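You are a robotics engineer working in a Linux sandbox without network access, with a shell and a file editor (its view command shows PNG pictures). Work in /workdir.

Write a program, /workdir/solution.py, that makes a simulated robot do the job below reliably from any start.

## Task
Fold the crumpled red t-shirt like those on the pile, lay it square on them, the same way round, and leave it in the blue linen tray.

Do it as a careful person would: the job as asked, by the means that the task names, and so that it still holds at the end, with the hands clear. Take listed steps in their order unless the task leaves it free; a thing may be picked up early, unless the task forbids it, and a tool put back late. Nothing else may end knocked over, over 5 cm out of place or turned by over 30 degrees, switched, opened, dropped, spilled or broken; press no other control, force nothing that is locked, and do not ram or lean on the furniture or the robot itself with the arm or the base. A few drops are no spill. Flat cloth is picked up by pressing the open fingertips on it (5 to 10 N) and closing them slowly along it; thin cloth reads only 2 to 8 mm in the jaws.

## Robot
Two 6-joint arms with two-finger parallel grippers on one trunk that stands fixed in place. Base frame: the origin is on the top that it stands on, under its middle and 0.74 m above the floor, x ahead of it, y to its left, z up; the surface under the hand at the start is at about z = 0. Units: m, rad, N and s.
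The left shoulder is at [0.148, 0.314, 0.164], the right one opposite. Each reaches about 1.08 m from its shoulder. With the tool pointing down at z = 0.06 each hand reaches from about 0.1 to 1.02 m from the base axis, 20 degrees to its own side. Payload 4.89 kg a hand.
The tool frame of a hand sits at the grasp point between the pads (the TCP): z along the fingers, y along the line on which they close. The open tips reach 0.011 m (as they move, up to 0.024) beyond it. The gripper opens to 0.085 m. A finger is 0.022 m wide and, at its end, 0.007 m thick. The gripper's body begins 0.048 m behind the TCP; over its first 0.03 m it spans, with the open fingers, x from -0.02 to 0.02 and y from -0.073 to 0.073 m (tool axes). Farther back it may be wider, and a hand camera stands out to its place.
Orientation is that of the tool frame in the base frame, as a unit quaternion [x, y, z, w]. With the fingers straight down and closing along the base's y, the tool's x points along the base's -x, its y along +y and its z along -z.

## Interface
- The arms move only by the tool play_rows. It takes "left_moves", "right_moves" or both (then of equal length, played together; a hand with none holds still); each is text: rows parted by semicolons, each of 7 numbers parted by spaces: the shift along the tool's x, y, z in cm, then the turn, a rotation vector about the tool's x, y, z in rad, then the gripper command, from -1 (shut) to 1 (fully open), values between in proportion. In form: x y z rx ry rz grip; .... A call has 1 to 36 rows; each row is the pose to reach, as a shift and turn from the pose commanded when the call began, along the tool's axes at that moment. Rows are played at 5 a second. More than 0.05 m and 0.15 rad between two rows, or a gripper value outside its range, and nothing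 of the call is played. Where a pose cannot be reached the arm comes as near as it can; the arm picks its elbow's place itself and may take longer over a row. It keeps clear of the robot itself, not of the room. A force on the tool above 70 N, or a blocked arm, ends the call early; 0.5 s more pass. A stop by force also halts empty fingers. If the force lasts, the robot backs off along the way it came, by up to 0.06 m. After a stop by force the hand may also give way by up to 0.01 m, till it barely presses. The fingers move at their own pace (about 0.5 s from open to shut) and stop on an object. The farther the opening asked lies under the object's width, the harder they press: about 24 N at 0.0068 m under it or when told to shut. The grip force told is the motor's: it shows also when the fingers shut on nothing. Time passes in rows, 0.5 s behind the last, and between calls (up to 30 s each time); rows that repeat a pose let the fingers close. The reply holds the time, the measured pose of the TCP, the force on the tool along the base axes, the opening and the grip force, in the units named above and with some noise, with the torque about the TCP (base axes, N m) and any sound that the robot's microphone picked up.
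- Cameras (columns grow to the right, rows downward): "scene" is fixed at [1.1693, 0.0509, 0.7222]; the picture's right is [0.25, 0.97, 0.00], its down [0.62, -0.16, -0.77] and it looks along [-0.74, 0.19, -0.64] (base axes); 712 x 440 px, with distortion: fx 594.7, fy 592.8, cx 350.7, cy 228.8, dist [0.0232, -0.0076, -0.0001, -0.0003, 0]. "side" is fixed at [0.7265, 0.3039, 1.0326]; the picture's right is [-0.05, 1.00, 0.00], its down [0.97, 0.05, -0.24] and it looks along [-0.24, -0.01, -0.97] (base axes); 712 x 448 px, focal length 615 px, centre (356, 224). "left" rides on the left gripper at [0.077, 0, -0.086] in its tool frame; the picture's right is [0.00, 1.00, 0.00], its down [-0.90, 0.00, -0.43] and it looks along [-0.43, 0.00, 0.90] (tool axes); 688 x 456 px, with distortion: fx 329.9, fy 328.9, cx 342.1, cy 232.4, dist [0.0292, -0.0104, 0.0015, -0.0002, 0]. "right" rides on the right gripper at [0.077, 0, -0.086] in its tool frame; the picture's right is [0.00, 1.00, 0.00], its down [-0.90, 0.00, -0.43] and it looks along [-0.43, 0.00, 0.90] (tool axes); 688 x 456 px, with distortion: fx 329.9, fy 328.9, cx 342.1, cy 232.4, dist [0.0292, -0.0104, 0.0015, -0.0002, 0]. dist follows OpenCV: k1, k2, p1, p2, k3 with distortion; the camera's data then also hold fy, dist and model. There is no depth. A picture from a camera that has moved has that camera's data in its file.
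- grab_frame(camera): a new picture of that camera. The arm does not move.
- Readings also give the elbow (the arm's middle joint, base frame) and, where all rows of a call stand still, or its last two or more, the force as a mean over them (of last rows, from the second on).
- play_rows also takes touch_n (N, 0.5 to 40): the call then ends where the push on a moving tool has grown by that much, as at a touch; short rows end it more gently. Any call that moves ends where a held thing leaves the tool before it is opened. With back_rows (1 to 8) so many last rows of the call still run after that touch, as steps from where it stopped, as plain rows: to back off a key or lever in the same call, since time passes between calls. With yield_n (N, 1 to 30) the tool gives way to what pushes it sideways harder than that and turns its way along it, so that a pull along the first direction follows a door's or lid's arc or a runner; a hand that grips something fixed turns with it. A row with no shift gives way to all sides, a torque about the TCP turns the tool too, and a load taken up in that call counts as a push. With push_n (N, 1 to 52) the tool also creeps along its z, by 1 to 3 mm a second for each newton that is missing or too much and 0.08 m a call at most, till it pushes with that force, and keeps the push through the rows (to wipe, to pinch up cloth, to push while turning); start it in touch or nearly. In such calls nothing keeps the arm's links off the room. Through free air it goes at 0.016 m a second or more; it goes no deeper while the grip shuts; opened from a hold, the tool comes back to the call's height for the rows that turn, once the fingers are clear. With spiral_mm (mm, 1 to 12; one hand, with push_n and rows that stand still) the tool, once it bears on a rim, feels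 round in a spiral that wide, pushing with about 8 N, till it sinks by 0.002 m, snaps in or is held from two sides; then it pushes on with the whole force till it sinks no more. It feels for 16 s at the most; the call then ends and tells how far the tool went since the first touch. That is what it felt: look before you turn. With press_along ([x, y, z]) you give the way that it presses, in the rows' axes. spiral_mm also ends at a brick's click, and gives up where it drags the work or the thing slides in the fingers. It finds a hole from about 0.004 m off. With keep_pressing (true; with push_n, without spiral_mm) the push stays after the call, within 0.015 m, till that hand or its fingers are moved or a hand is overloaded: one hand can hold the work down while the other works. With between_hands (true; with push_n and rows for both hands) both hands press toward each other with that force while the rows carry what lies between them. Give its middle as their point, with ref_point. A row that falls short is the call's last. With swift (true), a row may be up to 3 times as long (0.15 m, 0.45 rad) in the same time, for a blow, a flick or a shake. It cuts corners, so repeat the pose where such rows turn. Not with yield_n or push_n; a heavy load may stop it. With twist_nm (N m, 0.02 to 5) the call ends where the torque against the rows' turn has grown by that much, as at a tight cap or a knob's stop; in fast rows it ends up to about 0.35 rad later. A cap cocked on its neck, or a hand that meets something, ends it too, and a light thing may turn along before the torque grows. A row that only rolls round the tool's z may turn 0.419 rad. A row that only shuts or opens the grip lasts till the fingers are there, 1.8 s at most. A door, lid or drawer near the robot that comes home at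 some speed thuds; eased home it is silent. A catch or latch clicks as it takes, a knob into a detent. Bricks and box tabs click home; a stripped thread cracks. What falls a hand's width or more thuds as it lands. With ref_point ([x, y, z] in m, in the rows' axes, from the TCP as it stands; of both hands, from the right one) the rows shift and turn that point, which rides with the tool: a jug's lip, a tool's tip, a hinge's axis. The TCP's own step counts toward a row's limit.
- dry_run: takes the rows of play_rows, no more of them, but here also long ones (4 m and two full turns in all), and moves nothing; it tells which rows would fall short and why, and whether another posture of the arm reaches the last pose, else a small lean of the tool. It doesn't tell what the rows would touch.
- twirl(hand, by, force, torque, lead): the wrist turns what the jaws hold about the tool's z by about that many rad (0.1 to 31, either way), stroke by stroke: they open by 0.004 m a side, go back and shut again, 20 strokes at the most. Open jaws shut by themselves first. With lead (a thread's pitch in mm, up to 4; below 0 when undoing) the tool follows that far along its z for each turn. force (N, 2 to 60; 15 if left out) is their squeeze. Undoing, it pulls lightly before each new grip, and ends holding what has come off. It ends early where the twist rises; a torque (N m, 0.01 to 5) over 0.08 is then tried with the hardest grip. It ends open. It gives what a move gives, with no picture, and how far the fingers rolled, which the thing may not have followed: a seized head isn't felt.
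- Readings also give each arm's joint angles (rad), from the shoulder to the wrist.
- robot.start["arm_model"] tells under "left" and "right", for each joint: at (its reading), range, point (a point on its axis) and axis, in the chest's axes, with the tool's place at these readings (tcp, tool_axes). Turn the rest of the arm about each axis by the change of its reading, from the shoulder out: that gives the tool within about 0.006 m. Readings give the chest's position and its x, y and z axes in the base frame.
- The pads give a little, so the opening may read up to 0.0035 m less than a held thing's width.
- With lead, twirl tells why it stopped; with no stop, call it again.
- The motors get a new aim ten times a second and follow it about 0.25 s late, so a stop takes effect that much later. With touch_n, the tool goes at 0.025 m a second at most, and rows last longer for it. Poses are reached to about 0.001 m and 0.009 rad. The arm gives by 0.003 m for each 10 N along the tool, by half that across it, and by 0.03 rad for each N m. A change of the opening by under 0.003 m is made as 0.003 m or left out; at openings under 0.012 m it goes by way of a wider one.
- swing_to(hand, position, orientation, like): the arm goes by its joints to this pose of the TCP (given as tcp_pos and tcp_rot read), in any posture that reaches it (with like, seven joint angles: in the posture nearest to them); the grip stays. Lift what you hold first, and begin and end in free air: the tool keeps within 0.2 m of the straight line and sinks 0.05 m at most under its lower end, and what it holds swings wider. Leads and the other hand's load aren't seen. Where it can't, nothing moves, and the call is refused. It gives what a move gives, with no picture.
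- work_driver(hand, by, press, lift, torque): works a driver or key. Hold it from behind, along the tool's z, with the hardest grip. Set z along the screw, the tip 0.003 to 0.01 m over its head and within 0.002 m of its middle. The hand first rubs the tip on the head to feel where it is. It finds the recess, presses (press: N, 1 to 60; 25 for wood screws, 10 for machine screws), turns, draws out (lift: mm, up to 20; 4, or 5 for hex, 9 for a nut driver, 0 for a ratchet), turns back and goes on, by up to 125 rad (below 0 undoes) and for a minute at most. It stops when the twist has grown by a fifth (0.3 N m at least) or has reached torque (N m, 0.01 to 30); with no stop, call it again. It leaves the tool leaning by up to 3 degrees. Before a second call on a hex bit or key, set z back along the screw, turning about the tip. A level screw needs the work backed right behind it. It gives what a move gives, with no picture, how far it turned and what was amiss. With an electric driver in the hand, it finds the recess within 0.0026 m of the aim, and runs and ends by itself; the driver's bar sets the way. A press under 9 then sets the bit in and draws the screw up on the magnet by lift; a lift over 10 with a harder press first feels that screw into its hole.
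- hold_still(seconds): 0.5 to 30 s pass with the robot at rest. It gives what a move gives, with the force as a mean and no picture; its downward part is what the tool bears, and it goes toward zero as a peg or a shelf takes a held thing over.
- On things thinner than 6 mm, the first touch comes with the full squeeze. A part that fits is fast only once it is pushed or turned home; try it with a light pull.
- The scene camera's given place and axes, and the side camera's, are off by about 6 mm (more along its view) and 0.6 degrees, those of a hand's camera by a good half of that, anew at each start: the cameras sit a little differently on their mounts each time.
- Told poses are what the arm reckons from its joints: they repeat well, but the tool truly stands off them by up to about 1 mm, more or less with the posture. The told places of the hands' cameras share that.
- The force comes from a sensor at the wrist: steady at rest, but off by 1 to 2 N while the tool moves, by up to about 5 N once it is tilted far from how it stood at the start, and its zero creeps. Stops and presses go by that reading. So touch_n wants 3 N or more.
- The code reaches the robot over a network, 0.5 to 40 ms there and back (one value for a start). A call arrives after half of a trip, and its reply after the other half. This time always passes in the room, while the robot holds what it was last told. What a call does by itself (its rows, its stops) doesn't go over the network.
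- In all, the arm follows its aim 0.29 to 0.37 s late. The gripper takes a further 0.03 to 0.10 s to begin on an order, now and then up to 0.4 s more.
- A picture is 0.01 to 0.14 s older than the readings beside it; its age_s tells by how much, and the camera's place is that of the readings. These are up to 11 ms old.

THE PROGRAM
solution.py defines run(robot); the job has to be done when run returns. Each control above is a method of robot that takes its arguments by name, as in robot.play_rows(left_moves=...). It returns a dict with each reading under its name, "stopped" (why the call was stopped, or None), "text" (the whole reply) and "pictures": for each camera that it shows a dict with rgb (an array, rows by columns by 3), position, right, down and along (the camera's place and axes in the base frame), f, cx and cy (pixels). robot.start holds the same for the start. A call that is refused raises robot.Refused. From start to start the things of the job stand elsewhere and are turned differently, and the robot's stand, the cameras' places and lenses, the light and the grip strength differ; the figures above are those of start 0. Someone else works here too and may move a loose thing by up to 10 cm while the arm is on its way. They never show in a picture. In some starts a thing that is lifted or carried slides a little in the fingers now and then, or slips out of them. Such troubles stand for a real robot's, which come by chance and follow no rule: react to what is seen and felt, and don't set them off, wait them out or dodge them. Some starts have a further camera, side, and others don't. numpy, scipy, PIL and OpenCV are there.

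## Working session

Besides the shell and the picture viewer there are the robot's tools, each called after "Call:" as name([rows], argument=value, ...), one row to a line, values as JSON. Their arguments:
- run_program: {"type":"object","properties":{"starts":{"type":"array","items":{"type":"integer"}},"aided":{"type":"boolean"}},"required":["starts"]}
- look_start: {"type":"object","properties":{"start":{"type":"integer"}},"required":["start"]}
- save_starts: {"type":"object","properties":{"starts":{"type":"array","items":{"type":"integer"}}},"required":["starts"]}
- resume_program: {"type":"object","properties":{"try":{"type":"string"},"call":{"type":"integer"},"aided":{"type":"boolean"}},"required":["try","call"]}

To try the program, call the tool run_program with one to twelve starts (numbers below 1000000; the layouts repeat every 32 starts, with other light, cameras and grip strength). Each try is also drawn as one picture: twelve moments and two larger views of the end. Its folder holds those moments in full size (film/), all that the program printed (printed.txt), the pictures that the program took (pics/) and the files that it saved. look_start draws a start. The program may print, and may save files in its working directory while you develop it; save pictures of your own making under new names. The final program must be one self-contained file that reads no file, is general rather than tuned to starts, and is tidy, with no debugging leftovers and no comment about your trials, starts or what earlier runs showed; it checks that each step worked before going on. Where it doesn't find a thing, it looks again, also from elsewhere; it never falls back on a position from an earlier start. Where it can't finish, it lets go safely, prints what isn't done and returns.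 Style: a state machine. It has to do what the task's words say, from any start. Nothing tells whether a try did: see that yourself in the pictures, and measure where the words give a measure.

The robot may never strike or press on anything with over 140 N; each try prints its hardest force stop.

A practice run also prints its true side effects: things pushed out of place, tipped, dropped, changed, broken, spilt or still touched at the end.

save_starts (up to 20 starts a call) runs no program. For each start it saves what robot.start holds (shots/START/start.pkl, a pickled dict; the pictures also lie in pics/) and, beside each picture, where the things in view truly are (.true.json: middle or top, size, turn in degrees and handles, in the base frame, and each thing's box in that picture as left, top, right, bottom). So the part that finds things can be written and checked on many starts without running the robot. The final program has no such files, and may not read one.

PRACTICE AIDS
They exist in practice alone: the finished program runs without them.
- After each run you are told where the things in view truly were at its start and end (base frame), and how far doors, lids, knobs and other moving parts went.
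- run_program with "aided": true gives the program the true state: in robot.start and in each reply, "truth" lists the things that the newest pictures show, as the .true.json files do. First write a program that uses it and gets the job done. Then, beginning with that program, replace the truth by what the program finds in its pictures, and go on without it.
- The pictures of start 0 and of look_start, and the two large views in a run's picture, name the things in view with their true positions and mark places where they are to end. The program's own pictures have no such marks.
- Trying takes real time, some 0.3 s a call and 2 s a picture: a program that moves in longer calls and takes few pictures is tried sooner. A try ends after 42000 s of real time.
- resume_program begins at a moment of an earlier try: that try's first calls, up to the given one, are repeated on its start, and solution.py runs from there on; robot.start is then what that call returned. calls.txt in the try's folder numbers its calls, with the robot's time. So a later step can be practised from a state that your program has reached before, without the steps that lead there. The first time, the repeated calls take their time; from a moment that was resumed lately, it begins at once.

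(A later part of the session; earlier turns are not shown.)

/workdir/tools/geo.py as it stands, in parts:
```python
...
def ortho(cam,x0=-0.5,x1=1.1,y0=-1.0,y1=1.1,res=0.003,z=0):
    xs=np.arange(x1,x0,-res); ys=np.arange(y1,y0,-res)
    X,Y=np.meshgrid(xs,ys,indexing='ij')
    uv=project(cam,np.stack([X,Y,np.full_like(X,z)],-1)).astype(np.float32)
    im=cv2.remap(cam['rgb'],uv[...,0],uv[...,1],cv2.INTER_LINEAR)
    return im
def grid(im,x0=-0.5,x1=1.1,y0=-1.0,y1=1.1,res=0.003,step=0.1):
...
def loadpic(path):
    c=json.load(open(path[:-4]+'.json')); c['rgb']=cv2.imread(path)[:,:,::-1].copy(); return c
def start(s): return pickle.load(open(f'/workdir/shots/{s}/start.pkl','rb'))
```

View /workdir/view/o.jpg

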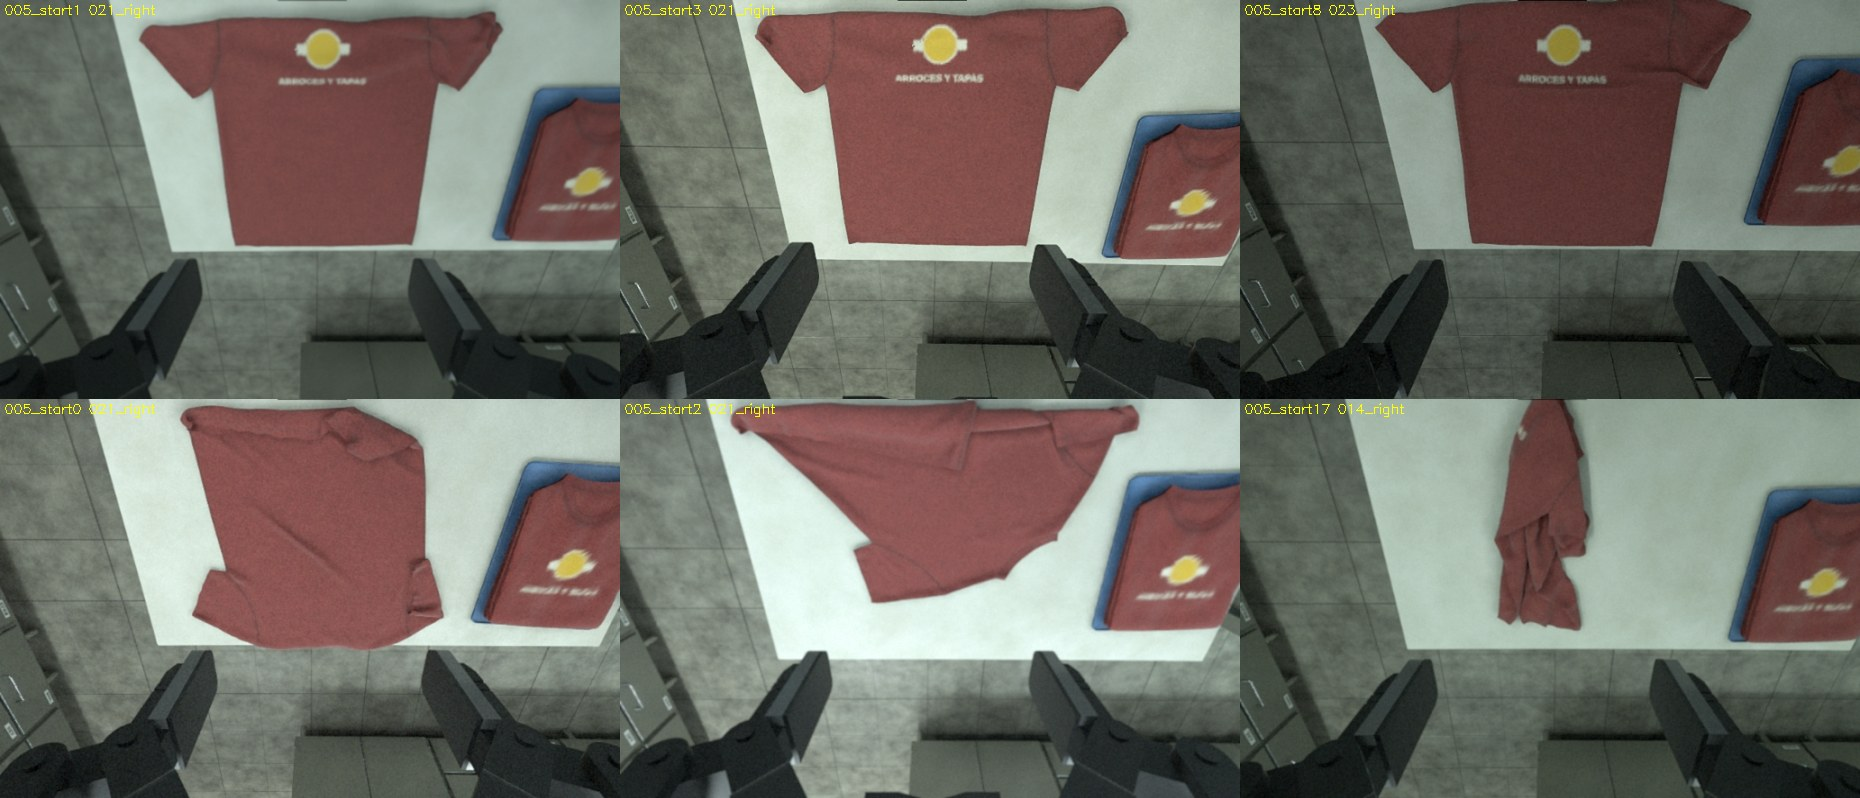

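```bash
cd /workdir; cat > tools/o3.py <<'E'
import sys,glob; sys.path.insert(0,'tools')
from geo import *
def o(run,cam,k=-1,z=0.003,box=(0.15,0.9,-0.52,0.36)):
    p=loadpic(sorted(glob.glob(f'runs/{run}/pics/*_{cam}.png'))[k])
    im=ortho(p,*box,res=0.00125,z=z); im=(255*(im/255.)**0.7).astype(np.uint8)
    return grid(im,*box,res=0.00125)
a=o('005_start0','right'); b=o('005_start3','right')
c=o('005_start0','left',0,0.043,(0.2,0.95,0.02,0.9)); d=o('005_start2','right')
cv2.imwrite('view/o.jpg',np.vstack([np.hstack([a,b]),np.hstack([c,d])])[:,:,::-1],[1,88])
E
python3 tools/o3.py
```

```text
(no output)
```

View /workdir/view/o.jpg

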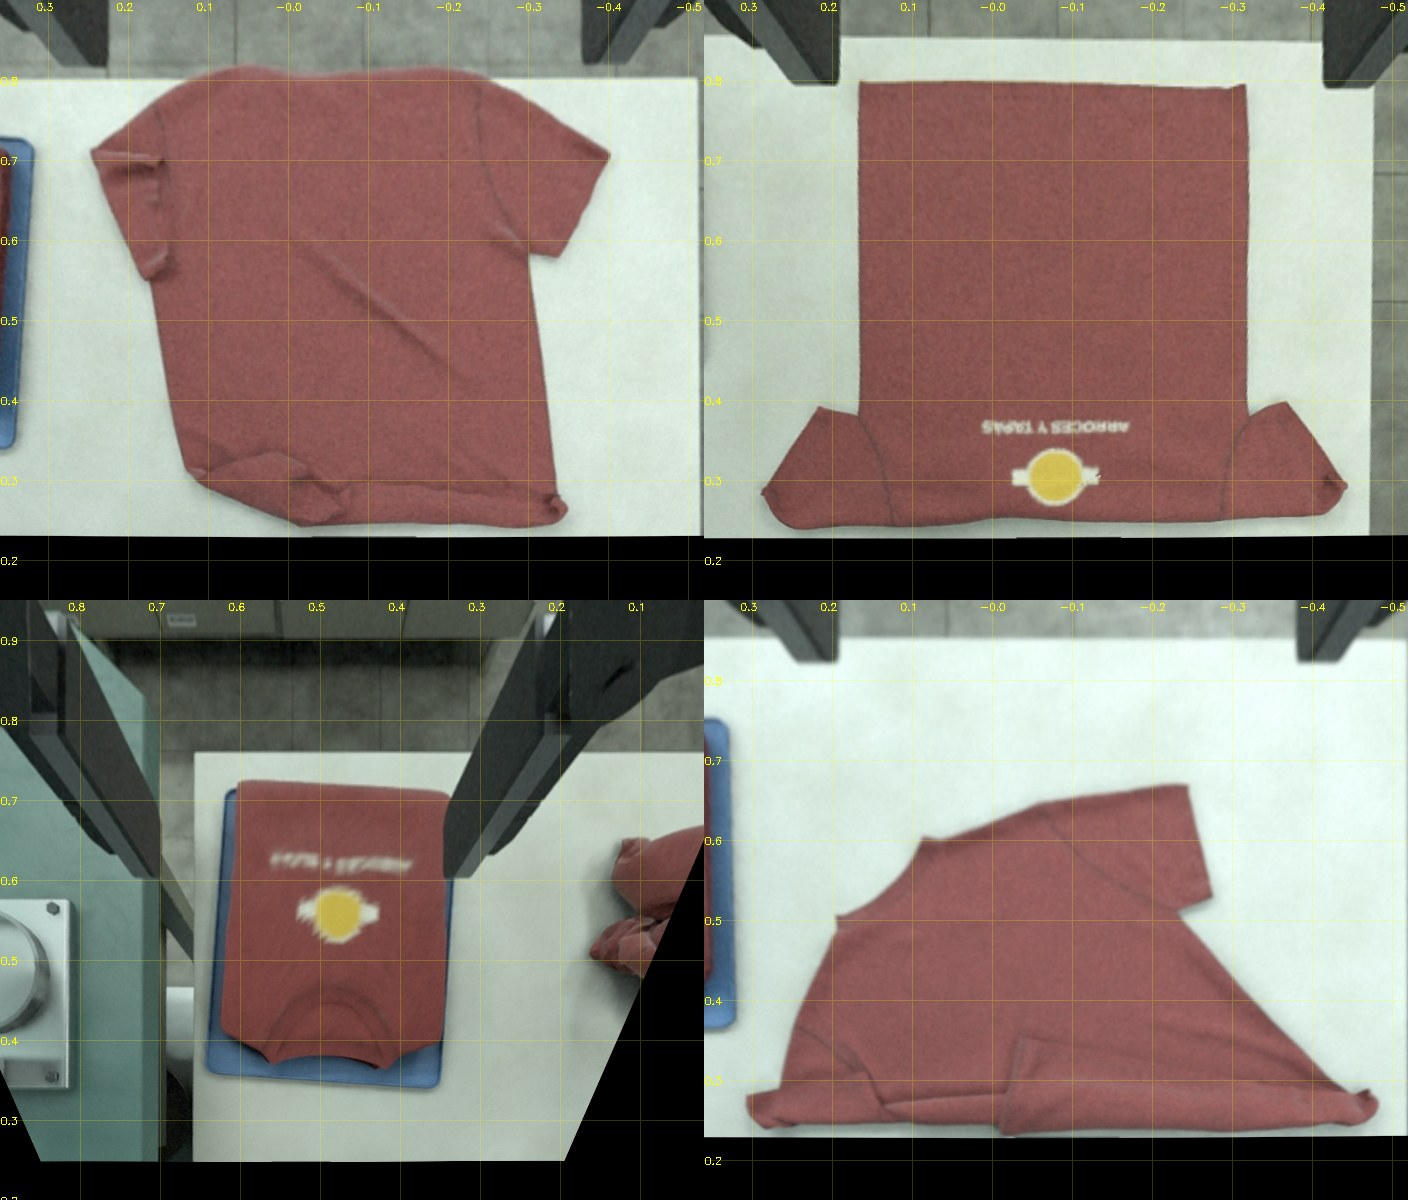

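```bash
cd /workdir; ls; ls tools exp runs; cat exp/base.py
```

```text
exp
pics
runs
shots
solution.py
start0
tools
view
exp:
base.py
e1.py
e2.py
e3.py

runs:
003_start18
004_start13
004_start18
004_start8
005_start0
005_start1
005_start12
005_start13
005_start17
005_start18
005_start2
005_start25
005_start26
005_start3
005_start7
005_start8

tools:
geo.py
lastpic.sh
mock.py
mont.py
o3.py
ov2.py
overview.py
import time, math, pickle, os
import numpy as np, cv2
from scipy.spatial.transform import Rotation as Rot, Slerp
H=('left','right'); PI=math.pi
BASE={'left':np.array([0.06,0.42,0.164]),'right':np.array([0.06,-0.42,0.164])}
def down(yaw=0.0, lean=0.0, lean_dir=0.0):
    R=Rot.from_euler('z',yaw)*Rot.from_quat([0,1,0,0])
    ax=np.array([math.sin(lean_dir),-math.cos(lean_dir),0.0])
    return Rot.from_rotvec(ax*lean)*R
def arm(h,p,R):
    """spheres of the arm, stretch left, joint angles"""
    M=R.as_matrix(); z=M[:,2]; p=np.array(p,float); B=BASE[h]; W=p-0.242*z-B; r=max(math.hypot(W[0],W[1]),0.134)
    sg=1 if h=='right' else -1
    a=math.atan2(W[1],W[0])-sg*math.asin(0.1333/r)
    n=np.array([-math.sin(a),math.cos(a),0]); f=np.array([math.cos(a),math.sin(a),0]); up=np.array([0,0,1.])
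    a5=np.cross(z,n); s5=np.linalg.norm(a5); a5/=s5+1e-9
    J=W-0.0997*a5-sg*0.1333*n; d=np.linalg.norm(J); dd=min(max(d,0.05),0.817)
    q3=math.acos(np.clip((dd*dd-0.425**2-0.3922**2)/(2*0.425*0.3922),-1,1))
    q2=math.atan2(J@f,J[2])-math.atan2(0.3922*math.sin(q3),0.425+0.3922*math.cos(q3))
    E=0.425*(math.sin(q2)*f+math.cos(q2)*up); o=sg*n
    q6=math.atan2(M[:,1]@a5,-M[:,0]@a5)*(1 if h=='right' else -1)
    segs=[(-0.1*up,0.02*up,0.075),(0*up,0.15*o,0.07),(0.138*o,E+0.138*o,0.06),(E+0.14*o,E-0.01*o,0.065),(E,J,0.048),(J-0.02*o,J+0.13*o,0.048),
          (J+0.133*o-0.02*a5,W,0.045),(W-0.02*z,W+0.15*z,0.046)]
    S=[np.c_[np.linspace(A,C,max(2,int(np.linalg.norm(C-A)/0.035)+1))+B,np.full(max(2,int(np.linalg.norm(C-A)/0.035)+1),rad)] for A,C,rad in segs]
    G=np.array([[0,0,-0.07,0.035],[0,0.045,-0.05,0.028],[0,-0.045,-0.05,0.028],[0,0.025,0,0.018],[0,-0.025,0,0.018],[0.077,0,-0.09,0.03]])
    S.append(np.c_[G[:,:3]@M.T+p,G[:,3]])
    return np.vstack(S),0.817-d,dict(q1=sg*a,q2=q2,q3=q3,s5=s5,q6=q6,r=r)
def slack(h,p,R): return arm(h,p,R)[1]
def apart(A,B): return float((np.linalg.norm(A[:,None,:3]-B[None,:,:3],axis=2)-A[:,None,3]-B[None,:,3]).min())
def reachable(h,p,yaw=0.0,lean_dir=None,margin=0.03,lean0=0.0):
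    d=np.array(p)-BASE[h]
    if lean_dir is None: lean_dir=math.atan2(d[1],d[0])
    best=None
    for lean in np.arange(lean0,2.0,0.04):
        R=down(yaw,lean,lean_dir); s=slack(h,p,R)
        if s>margin: return R
        if best is None or s>best[0]: best=(s,R)
    return best[1]
def tip(g): return float(np.interp(g,[-1,-0.5,0,0.5,1],[0.024,0.0235,0.021,0.017,0.011]))
class Clash(Exception): pass
class Bot:
    def __init__(s,robot):
        s.r=robot; s.last=s.seen=robot.start; s.t0=time.time(); s.n=0
        s.grip={h:(1.0 if robot.start[h+'_finger_gap']>0.07 else 0.0 if robot.start[h+'_finger_gap']>0.02 else -1.0) for h in H}
        s.yaw={h:0.0 for h in H}; s.sync()
    def sync(s):
        s.p={h:np.array(s.last[h+'_tcp_pos'],float) for h in H}
        s.R={h:Rot.from_quat(s.last[h+'_tcp_rot']) for h in H}
    def log(s,tag,o):
        s.n+=1; s.seen=o
        m=f"[{s.n} {tag}] {time.time()-s.t0:.0f}s"
        if 'clock' in o:
            m+=f" t={o['clock']}"+(f" STOP {o['stopped'][:90]}" if o['stopped'] else '')
            for h in H: m+=f" | {h[0]} {np.round(o[h+'_tcp_pos'],3).tolist()} F {o.get(h+'_mean force',o[h+'_force'])} g {o[h+'_finger_gap']}"
            for l in o['text'].split('\n'):
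                if 'reach' in l or 'sound' in l or 'heard' in l: m+='\n      ! '+l[:200]
        for t in o.get('truth',[]) or []:
            if t['name']=='red staff t-shirt' and 'neck' in t: m+=f"\n      open {t['lies_open']} neck {t['neck']} corners {t['own_corners']} top {t['top_z']}"; s.T=t
        print(m,flush=True)
    def play(s,paths,tag='',**kw):
        a={}; n=len(next(iter(paths.values())))
        c=min(apart(*[arm(h,*(paths[h][k][:2] if h in paths else (s.p[h],s.R[h])))[0] for h in H]) for k in range(n))
        if c<0.0: raise Clash(f'{tag}: arms {c:.3f} apart')
        for h,rows in paths.items():
            L=[]
            for p,R,g in rows:
                d=s.R[h].inv().apply(p-s.p[h])*100; w=(s.R[h].inv()*R).as_rotvec()
                L.append(' '.join(f'{v:.4f}' for v in [*d,*w,g]))
            a[h+'_moves']='; '.join(L)
        o=s.r.play_rows(**a,**kw); s.last=o; s.log(tag,o)
        for h,rows in paths.items(): s.grip[h]=rows[-1][2]
        s.sync()
        if o['stopped'] and 'limit' in o['stopped']: raise Clash(o['stopped'])
        return o
    def look(s,*cams):
        out={}
        for c in cams:
            o=s.r.grab_frame(camera=c); out.update(o['pictures'])
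        s.log('look '+' '.join(cams),o)
        return out
    def go(s,tag,*legs,**kw):
        """each leg: dict with hand -> position or (position, R); v = step a row; g = grip at its end; n = least rows"""
        hs=[h for h in H if any(h in l for l in legs)]
        cur={h:(s.p[h],s.R[h],s.grip[h]) for h in hs}; P={h:[] for h in hs}; swift=False
        for l in legs:
            to={}; v=l.get('v',0.1); swift|=v>0.049
            for h in hs:
                t=l.get(h)
                if t is None: to[h]=cur[h]; continue
                g=l.get('g',cur[h][2]); g=g[h] if isinstance(g,dict) else g
                to[h]=(np.array(t[0],float),t[1],g) if isinstance(t,tuple) else (np.array(t,float),reachable(h,t,s.yaw[h],l.get('dir')),g)
            n=max([l.get('n',1)]+[max(math.ceil(np.linalg.norm(to[h][0]-cur[h][0])/v),math.ceil((cur[h][1].inv()*to[h][1]).magnitude()/(0.33 if v>0.049 else 0.14))) for h in hs])
            for h in hs:
                sl=Slerp([0,1],Rot.concatenate([cur[h][1],to[h][1]]))
                P[h]+=[(cur[h][0]+(to[h][0]-cur[h][0])*k/n,sl(k/n),cur[h][2]+(to[h][2]-cur[h][2])*k/n) for k in range(1,n+1)]
            cur=to
        if swift: kw['swift']=True
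        for i in range(0,len(P[hs[0]]),36):
            o=s.play({h:r[i:i+36] for h,r in P.items()},tag,**kw)
            if o['stopped']: print('   stopped:',o['stopped'])
        return o
    def pinch(s,g=0.0,z=0.0215,hover=0.12,n=4,**pts):
        at=lambda zz:{h:[p[0],p[1],zz] for h,p in pts.items()}
        s.go('down',dict(at(hover),g=g),dict(at(z+0.025),v=0.06),dict(at(z+0.003),v=0.012))
        R={h:s.R[h] for h in pts}
        o=s.go('pinch',dict({h:([p[0],p[1],z-0.001],R[h]) for h,p in pts.items()},v=0.004),dict({h:([p[0],p[1],z+0.002],R[h]) for h,p in pts.items()},g=-1,n=n,v=0.01),dict({h:([p[0],p[1],z+0.003],R[h]) for h,p in pts.items()},v=0.01))
        return o
    def release(s,*hs,g=0.0,up=0.12):
        return s.go('release',dict({h:(s.p[h]+[0,0,0.002],s.R[h]) for h in hs},g=g,v=0.01),dict({h:(s.p[h]+[0,0,0.004],s.R[h]) for h in hs},n=2,v=0.01),dict({h:(s.p[h]+[0,0,up],s.R[h]) for h in hs},v=0.06))
def aim(target,cam_pos):
    al=np.array(target,float)-cam_pos; al/=np.linalg.norm(al)
    rt=np.cross(al,[0,0,1.0]); rt/=np.linalg.norm(rt); dn=np.cross(al,rt)
    C=np.array([[0,1,0],[-0.9027,0,-0.4303],[-0.4303,0,0.9027]]).T
    R=Rot.from_matrix(np.stack([rt,dn,al],1)@C.T)
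    return np.array(cam_pos)-R.apply([0.077,0,-0.086]),R
def shirt(o): return [t for t in o['truth'] if t['name']=='red staff t-shirt'][0]
def variant(robot,table):
    c=np.array(shirt(robot.start)['centre'])[:2]
    return min(table,key=lambda s:np.linalg.norm(c-CENTRES[s]))
CENTRES = {0: [0.56, 0.015], 1: [0.572, 0.05], 2: [0.632, 0.009], 3: [0.699, 0.075], 4: [0.259, -0.034], 5: [0.663, 0.045], 6: [0.648, 0.033], 7: [0.637, 0.125], 8: [0.631, 0.158], 9: [0.268, 0.051], 10: [0.614, 0.038], 11: [0.701, 0.014], 12: [0.684, 0.105], 13: [0.668, 0.123], 14: [0.684, -0.061], 15: [0.63, 0.102], 16: [0.688, 0.089], 17: [0.651, 0.098], 18: [0.618, 0.13], 19: [0.637, -0.035], 20: [0.65, -0.008], 21: [0.656, -0.059], 22: [0.64, -0.015], 23: [0.235, -0.057], 24: [0.668, -0.021], 25: [0.58, 0.138], 26: [0.675, 0.138], 27: [0.591, 0.036], 28: [0.266, -0.008], 29: [0.27, -0.107], 30: [0.652, 0.042], 31: [0.637, 0.103]}
```

```bash
cd /workdir; cat tools/geo.py tools/mock.py tools/mont.py tools/lastpic.sh tools/o3.py; cat exp/e3.py
```

```text
import numpy as np, cv2, json, pickle
def project(cam, P):
    P=np.asarray(P,float)
    d=P-np.asarray(cam['position'])
    z=d@np.asarray(cam['along']); x=d@np.asarray(cam['right'])/z; y=d@np.asarray(cam['down'])/z
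    r2=x*x+y*y
    if cam.get('dist') is not None:
        k1,k2,p1,p2,k3=cam['dist']
        s=1+k1*r2+k2*r2**2+k3*r2**3
        x,y=x*s+2*p1*x*y+p2*(r2+2*x*x), y*s+p1*(r2+2*y*y)+2*p2*x*y
    u=cam['f']*x+cam['cx']; v=cam.get('fy',cam['f'])*y+cam['cy']
    bad=(z<0.02)|(r2>2.5)
    return np.stack([np.where(bad,-1e4,u),np.where(bad,-1e4,v)],-1)
def ortho(cam,x0=-0.5,x1=1.1,y0=-1.0,y1=1.1,res=0.003,z=0):
    xs=np.arange(x1,x0,-res); ys=np.arange(y1,y0,-res)
    X,Y=np.meshgrid(xs,ys,indexing='ij')
    uv=project(cam,np.stack([X,Y,np.full_like(X,z)],-1)).astype(np.float32)
    im=cv2.remap(cam['rgb'],uv[...,0],uv[...,1],cv2.INTER_LINEAR)
    return im
def grid(im,x0=-0.5,x1=1.1,y0=-1.0,y1=1.1,res=0.003,step=0.1):
    im=im.copy(); o=im.copy()
    for x in np.arange(np.ceil(x0/step)*step,x1,step):
        r=int(round((x1-x)/res)); cv2.line(o,(0,r),(im.shape[1],r),(255,255,0),1)
    for y in np.arange(np.ceil(y0/step)*step,y1,step):
        c=int(round((y1-y)/res)); cv2.line(o,(c,0),(c,im.shape[0]),(255,255,0),1)
    im=cv2.addWeighted(im,0.8,o,0.2,0)
    for x in np.arange(np.ceil(x0/step)*step,x1,step):
        r=int(round((x1-x)/res)); cv2.putText(im,f'{x:.1f}',(0,r+4),0,0.35,(255,255,0),1)
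    for y in np.arange(np.ceil(y0/step)*step,y1,step):
        c=int(round((y1-y)/res)); cv2.putText(im,f'{y:.1f}',(c-12,10),0,0.33,(255,255,0),1)
    return im
def loadpic(path):
    c=json.load(open(path[:-4]+'.json')); c['rgb']=cv2.imread(path)[:,:,::-1].copy(); return c
def start(s): return pickle.load(open(f'/workdir/shots/{s}/start.pkl','rb'))
"""Kinematic stand-in: catches program errors and unreachable rows before a slow real try."""
import sys, json, pickle, numpy as np, io, contextlib, traceback
from scipy.spatial.transform import Rotation as Rot
ns={}; exec(open('/workdir/solution.py').read(),ns)
class Mock:
    class Refused(Exception): pass
    def __init__(s,st):
        s.start=pickle.load(open(f'/workdir/shots/{st}/start.pkl','rb')); s.start['truth']=json.load(open(f'/workdir/shots/{st}/pics/000_scene.true.json'))['things']
        s.o=dict(s.start); s.t=0; s.notes=[]
    def play_rows(s,left_moves=None,right_moves=None,swift=False,**k):
        for h,m in (('left',left_moves),('right',right_moves)):
            if not m: continue
            rows=np.array([[float(x) for x in r.split()] for r in m.split(';')]); assert len(rows)<=36
            p0=np.array(s.o[h+'_tcp_pos']); R0=Rot.from_quat(s.o[h+'_tcp_rot']); pp,Rp=p0,R0
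            for r in rows:
                p=p0+R0.apply(r[:3]/100); R=R0*Rot.from_rotvec(r[3:6]); f=3 if swift else 1
                assert np.linalg.norm(p-pp)<=0.05*f and (Rp.inv()*R).magnitude()<=0.15*f and abs(r[6])<=1,(r,swift)
                _,sl,q=ns['arm'](h,p,R)
                if sl<0 or abs(q['q6'])>3.0 or q['q3']>2.85 or q['s5']<0.25 or q['r']<0.2: s.notes.append((round(s.t,1),h,np.round(p,2).tolist(),round(sl,3),{a:round(b,2) for a,b in q.items()}))
                pp,Rp=p,R
            s.o[h+'_tcp_pos']=p.tolist(); s.o[h+'_tcp_rot']=R.as_quat().tolist(); n=len(rows)
        s.t+=0.2*n+0.55; s.o['clock']=round(s.t,1); return dict(s.o)
    def hold_still(s,seconds): s.t+=seconds+0.5; return dict(s.o)
    def grab_frame(s,camera): return {'pictures':{camera:s.start['pictures'][camera]},'truth':s.start['truth'],'stopped':None}
for st in map(int,sys.argv[1:]):
    m=Mock(st)
    try:
        with contextlib.redirect_stdout(io.StringIO()): ns['run'](m)
        print(st,'ok',round(m.t,1))
    except Exception as e: print(st,'ERR',repr(e),traceback.format_exc().split('\n')[-6:-2] if 'Clash' not in repr(e) else '')
    for n in m.notes[:3]: print('    ',n)
import sys, cv2, numpy as np
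# usage: mont.py cols width files...
cols=int(sys.argv[1]); w=int(sys.argv[2]); h=int(w*0.645); ims=[]
for f in sys.argv[3:]:
    im=cv2.imread(f); im=cv2.resize(im,(w,h),interpolation=cv2.INTER_AREA if w<im.shape[1] else cv2.INTER_CUBIC)
    im=(255*(im/255.)**0.75).astype(np.uint8)
    p=f.split('/'); cv2.putText(im,(p[1] if len(p)>2 else '')+' '+p[-1][:-4],(4,14),0,0.45,(0,255,255),1); ims.append(im)
while len(ims)%cols: ims.append(np.zeros_like(ims[0]))
cv2.imwrite('/workdir/view/o.jpg',np.vstack([np.hstack(ims[i:i+cols]) for i in range(0,len(ims),cols)]),[1,88])
#!/bin/bash
ls $1/pics/*_$2.png | tail -n ${3:-1}
import sys,glob; sys.path.insert(0,'tools')
from geo import *
def o(run,cam,k=-1,z=0.003,box=(0.15,0.9,-0.52,0.36)):
    p=loadpic(sorted(glob.glob(f'runs/{run}/pics/*_{cam}.png'))[k])
    im=ortho(p,*box,res=0.00125,z=z); im=(255*(im/255.)**0.7).astype(np.uint8)
    return grid(im,*box,res=0.00125)
a=o('005_start0','right'); b=o('005_start3','right')
c=o('005_start0','left',0,0.043,(0.2,0.95,0.02,0.9)); d=o('005_start2','right')
cv2.imwrite('view/o.jpg',np.vstack([np.hstack([a,b]),np.hstack([c,d])])[:,:,::-1],[1,88])
V={1:('sleeve',0),3:('sleeve',1),8:('sleeve',2),13:('sleeve',3),
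   17:('collar',-0.03,1),18:('collar',0.03,1),25:('collar',-0.03,-1),26:('collar',0.03,-1),
   0:('hem',0),2:('hem',1),7:('collar',0.0,-1),12:('two',0)}
def top(b):
    b.yaw={h:0.0 for h in H}
    b.go('view',dict(left=[0.35,0.5,0.4],right=([0.50,-0.08,0.62],down(0,-0.3,0)) if 0 else ([0.42,-0.1,0.6],down()),g=1)); b.look('right','scene','side')
def lay2(b,w,yc=-0.08):
    L=lambda x,z,ww=w,**k:dict(right=[x,yc-ww/2,z],left=[x,yc+ww/2,z],dir=0,**k)
    b.go('lift',L(0.55,0.45,min(w,0.5)),L(0.6,0.82,w-0.06),L(0.6,0.82,v=0.03))
    b.look('scene','left')
    b.go('lay',L(0.88,0.72,v=0.08),L(0.8,0.45),L(0.55,0.2,v=0.07),L(0.27,0.035,v=0.06))
    b.release('left','right'); top(b)
def run(robot):
    b=Bot(robot); T=shirt(robot.start); n=np.array(T['neck']); c=np.array(T['centre'])
    v=V[variant(robot,V)]; print('variant',v,time.strftime('%H:%M:%S'))
    u=(n-c); u[2]=0; u/=np.linalg.norm(u); w=np.array([-u[1],u[0],0])
    b.go('clear',dict(left=[0.35,0.5,0.4]))
    if v[0]=='sleeve':
        p=np.array(T['own_corners'][3]); b.pinch(right=p)
        b.go('lift',dict(right=[p[0],p[1],0.3]),dict(right=[0.5,0.0,0.9]))
        if v[1]<2:
            b.go('lay',dict(right=[0.5,0.25,0.82],v=0.07),dict(right=[0.5,0.1,0.45]),dict(right=[0.5,-0.42,0.1],v=0.08)) if v[1]==0 else \
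            b.go('lay',dict(right=[0.8,0.1,0.75],v=0.07),dict(right=[0.65,0.0,0.45]),dict(right=[0.35,-0.42,0.1],v=0.08))
            b.look('scene','side','left')
            b.pinch(left=b.T['own_corners'][2])
        else:
            b.go('hang',dict(right=[0.5,-0.05,1.0])); robot.hold_still(seconds=0.5); b.look('scene')
            q=np.array(b.T['own_corners'][2]); d=q-BASE['left']; a=math.atan2(d[1],d[0]); f=np.array([math.cos(a),math.sin(a),0])
            R=down(a,1.2,a); q[2]+=0.02
            b.go('reach',dict(left=(q-0.2*f,R),g=0.5 if v[1]==2 else 0.0)); b.look('left','scene')
            q=np.array(b.T['own_corners'][2]); q[2]+=0.015
            b.go('take',dict(left=(q,R),v=0.06),dict(left=(q+0.002*f,R),g=-1,n=3,v=0.04)); b.look('left','scene')
        lay2(b,0.68)
    elif v[0]=='collar':
        p=n+0.008*u+v[1]*w; b.yaw['right']=-0.3 if v[1]==0 else 0.0
        b.pinch(right=p,g=-0.3,z=0.023)
        b.go('lift',dict(right=[p[0],p[1],0.3]),dict(right=[0.5,-0.08,0.85]))
        for cp in ([0.5,0.35,0.7],):
            b.go('view',dict(left=aim([0.5,-0.08,0.55],cp),g=1)); b.look('left')
        b.go('clear',dict(left=[0.4,0.5,0.4]))
        if v[2]>0: b.go('lay',dict(right=[0.82,-0.08,0.72],v=0.08),dict(right=[0.6,-0.08,0.4]),dict(right=[0.2,-0.08,0.035],v=0.07))
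        else: b.go('lay',dict(right=[0.25,-0.12,0.72],v=0.08),dict(right=[0.4,-0.1,0.4]),dict(right=[0.8,-0.08,0.035],v=0.07))
        b.release('right'); top(b)
    elif v[0]=='hem':
        p=np.array(T['own_corners'][0]); b.pinch(right=p)
        b.go('lift',dict(right=[p[0],p[1],0.3]),dict(right=[0.5,0.0,0.9]))
        b.go('lay',dict(right=[0.5,0.25,0.82],v=0.07),dict(right=[0.5,0.1,0.45]),dict(right=[0.5,-0.45,0.1],v=0.08))
        b.look('scene','side','left')
        b.pinch(left=b.T['own_corners'][1 if v[1]==0 else 2])
        lay2(b,0.47 if v[1]==0 else 0.76)
    else:
        p=n+0.008*u; b.yaw={'left':-PI/2,'right':PI/2}
        a=math.atan2(w[1],w[0])
        RL,RR=down(a,0.4,a),down(a+PI,0.4,a+PI)
        pl,pr=p-0.03*w,p+0.03*w
        at=lambda z,**k:dict(left=([pl[0],pl[1],z],RL),right=([pr[0],pr[1],z],RR),**k)
        b.go('down',at(0.14,g=-0.2),at(0.04,v=0.06),at(0.026,v=0.01)); b.look('left','right','scene')
        b.go('pinch',at(0.023,v=0.01),at(0.026,g=-1,n=4,v=0.01),at(0.027,v=0.01))
        lay2(b,0.22)
```

```bash
cd /workdir; python3 - <<'E'
import json,numpy as np,pickle
t=json.load(open('shots/0/pics/000_scene.true.json'))
for x in t['things']: print({k:v for k,v in x.items() if k!='box'})
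print([k for k in t])
s=pickle.load(open('shots/0/start.pkl','rb')); print([k for k in s]); print(s['text'][:1500] if 'text' in s else '')
E
python3 tools/o3.py
```

```text
{'name': 'blue linen tray inside', 'top': [0.546, 0.483, 0.004], 'size': [0.31, 0.38], 'yaw': 86.0}
{'name': 'red staff t-shirt', 'centre': [0.56, 0.015, 0.039], 'corners': [[0.418, -0.011, 0.003], [0.683, -0.093, 0.013], [0.682, 0.088, 0.005], [0.493, 0.124, 0.047]], 'top_z': 0.112, 'own_corners': [[0.689, -0.015, 0.002], [0.608, 0.001, 0.002], [0.565, 0.084, 0.001], [0.653, -0.097, 0.001]], 'lies_open': 0.14, 'neck': [0.439, 0.011, 0.002]}
{'name': 'burger press plunger', 'centre': [0.44, 0.82, 0.302], 'moves': 'slides', 'axis': [0.0, 0.0, -1.0], 'now': -0.0, 'shut_open': [0.0, 0.085]}
{'name': 'folded staff t-shirt', 'centre': [0.548, 0.479, 0.033], 'size': [0.286, 0.372, 0.02], 'yaw': 87.0, 'tilt': 0, 'foot_top_z': [0.024, 0.043]}
{'name': 'folded staff t-shirt', 'centre': [0.54, 0.488, 0.013], 'size': [0.286, 0.372, 0.02], 'yaw': 85.0, 'tilt': 0, 'foot_top_z': [0.0, 0.026]}
{'name': 'blue linen tray', 'centre': [0.546, 0.483, 0.005], 'size': [0.32, 0.39, 0.009], 'yaw': 86.0, 'tilt': 0, 'foot_top_z': [0.0, 0.009]}
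{'name': 'salad spinner lid', 'centre': [0.155, 0.855, 0.255], 'handles': [[0.285, 0.855, 0.256]], 'moves': 'turns', 'axis': [0.0, -1.0, 0.0], 'pivot': [0.024, 0.855, 0.255], 'now': -0.0, 'shut_open': [0.0, 105.0]}
{'name': 'salad spinner basket', 'centre': [0.15, 0.855, 0.169], 'moves': 'turns', 'axis': [0.0, 0.0, -1.0], 'pivot': [0.15, 0.855, 0.129], 'now': -0.0, 'shut_open': [0.0, 360.0]}
['time_s', 'things']
['stopped', 'text', 'clock', 'left_tcp_pos', 'left_tcp_rot', 'left_force', 'left_moment', 'left_finger_gap', 'left_grip_force', 'left_joint angles', 'left_elbow', 'right_tcp_pos', 'right_tcp_rot', 'right_force', 'right_moment', 'right_finger_gap', 'right_grip_force', 'right_joint angles', 'right_elbow', 'chest position', 'chest axes', 'pictures', 'arm_model']
clock: 0.0
left_tcp_pos: [0.3898, 0.5207, 0.3414]
left_tcp_rot: [0.0, 1.0, 0.0, 0.0]
left_force: [0.0, 0.0, 0.0]
left_moment: [0.0, 0.0, 0.0]
left_finger_gap: 0.0851
left_grip_force: 0.1
left_joint angles: [-0.695, -0.419, 0.0, 1.911, 1.491, 1.571, -0.695]
left_elbow: [-0.068, 0.304, 0.5519]
right_tcp_pos: [0.4729, 0.0385, 0.2403]
right_tcp_rot: [-0.001, 1.0, 0.0, 0.0]
right_force: [0.0, 0.0, 0.0]
right_moment: [0.0, 0.0, 0.0]
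right_finger_gap: 0.0851
right_grip_force: 0.1
right_joint angles: [0.62, 0.288, 0.0, 1.513, 1.801, 1.571, 0.618]
right_elbow: [0.1542, -0.3439, 0.5719]
chest position: [-0.0001, -0.0001, 0.1639]
chest axes: [[1.0, 0.0, 0.0], [0.0, 1.0, 0.0], [0.0, 0.0, 1.0]]
```

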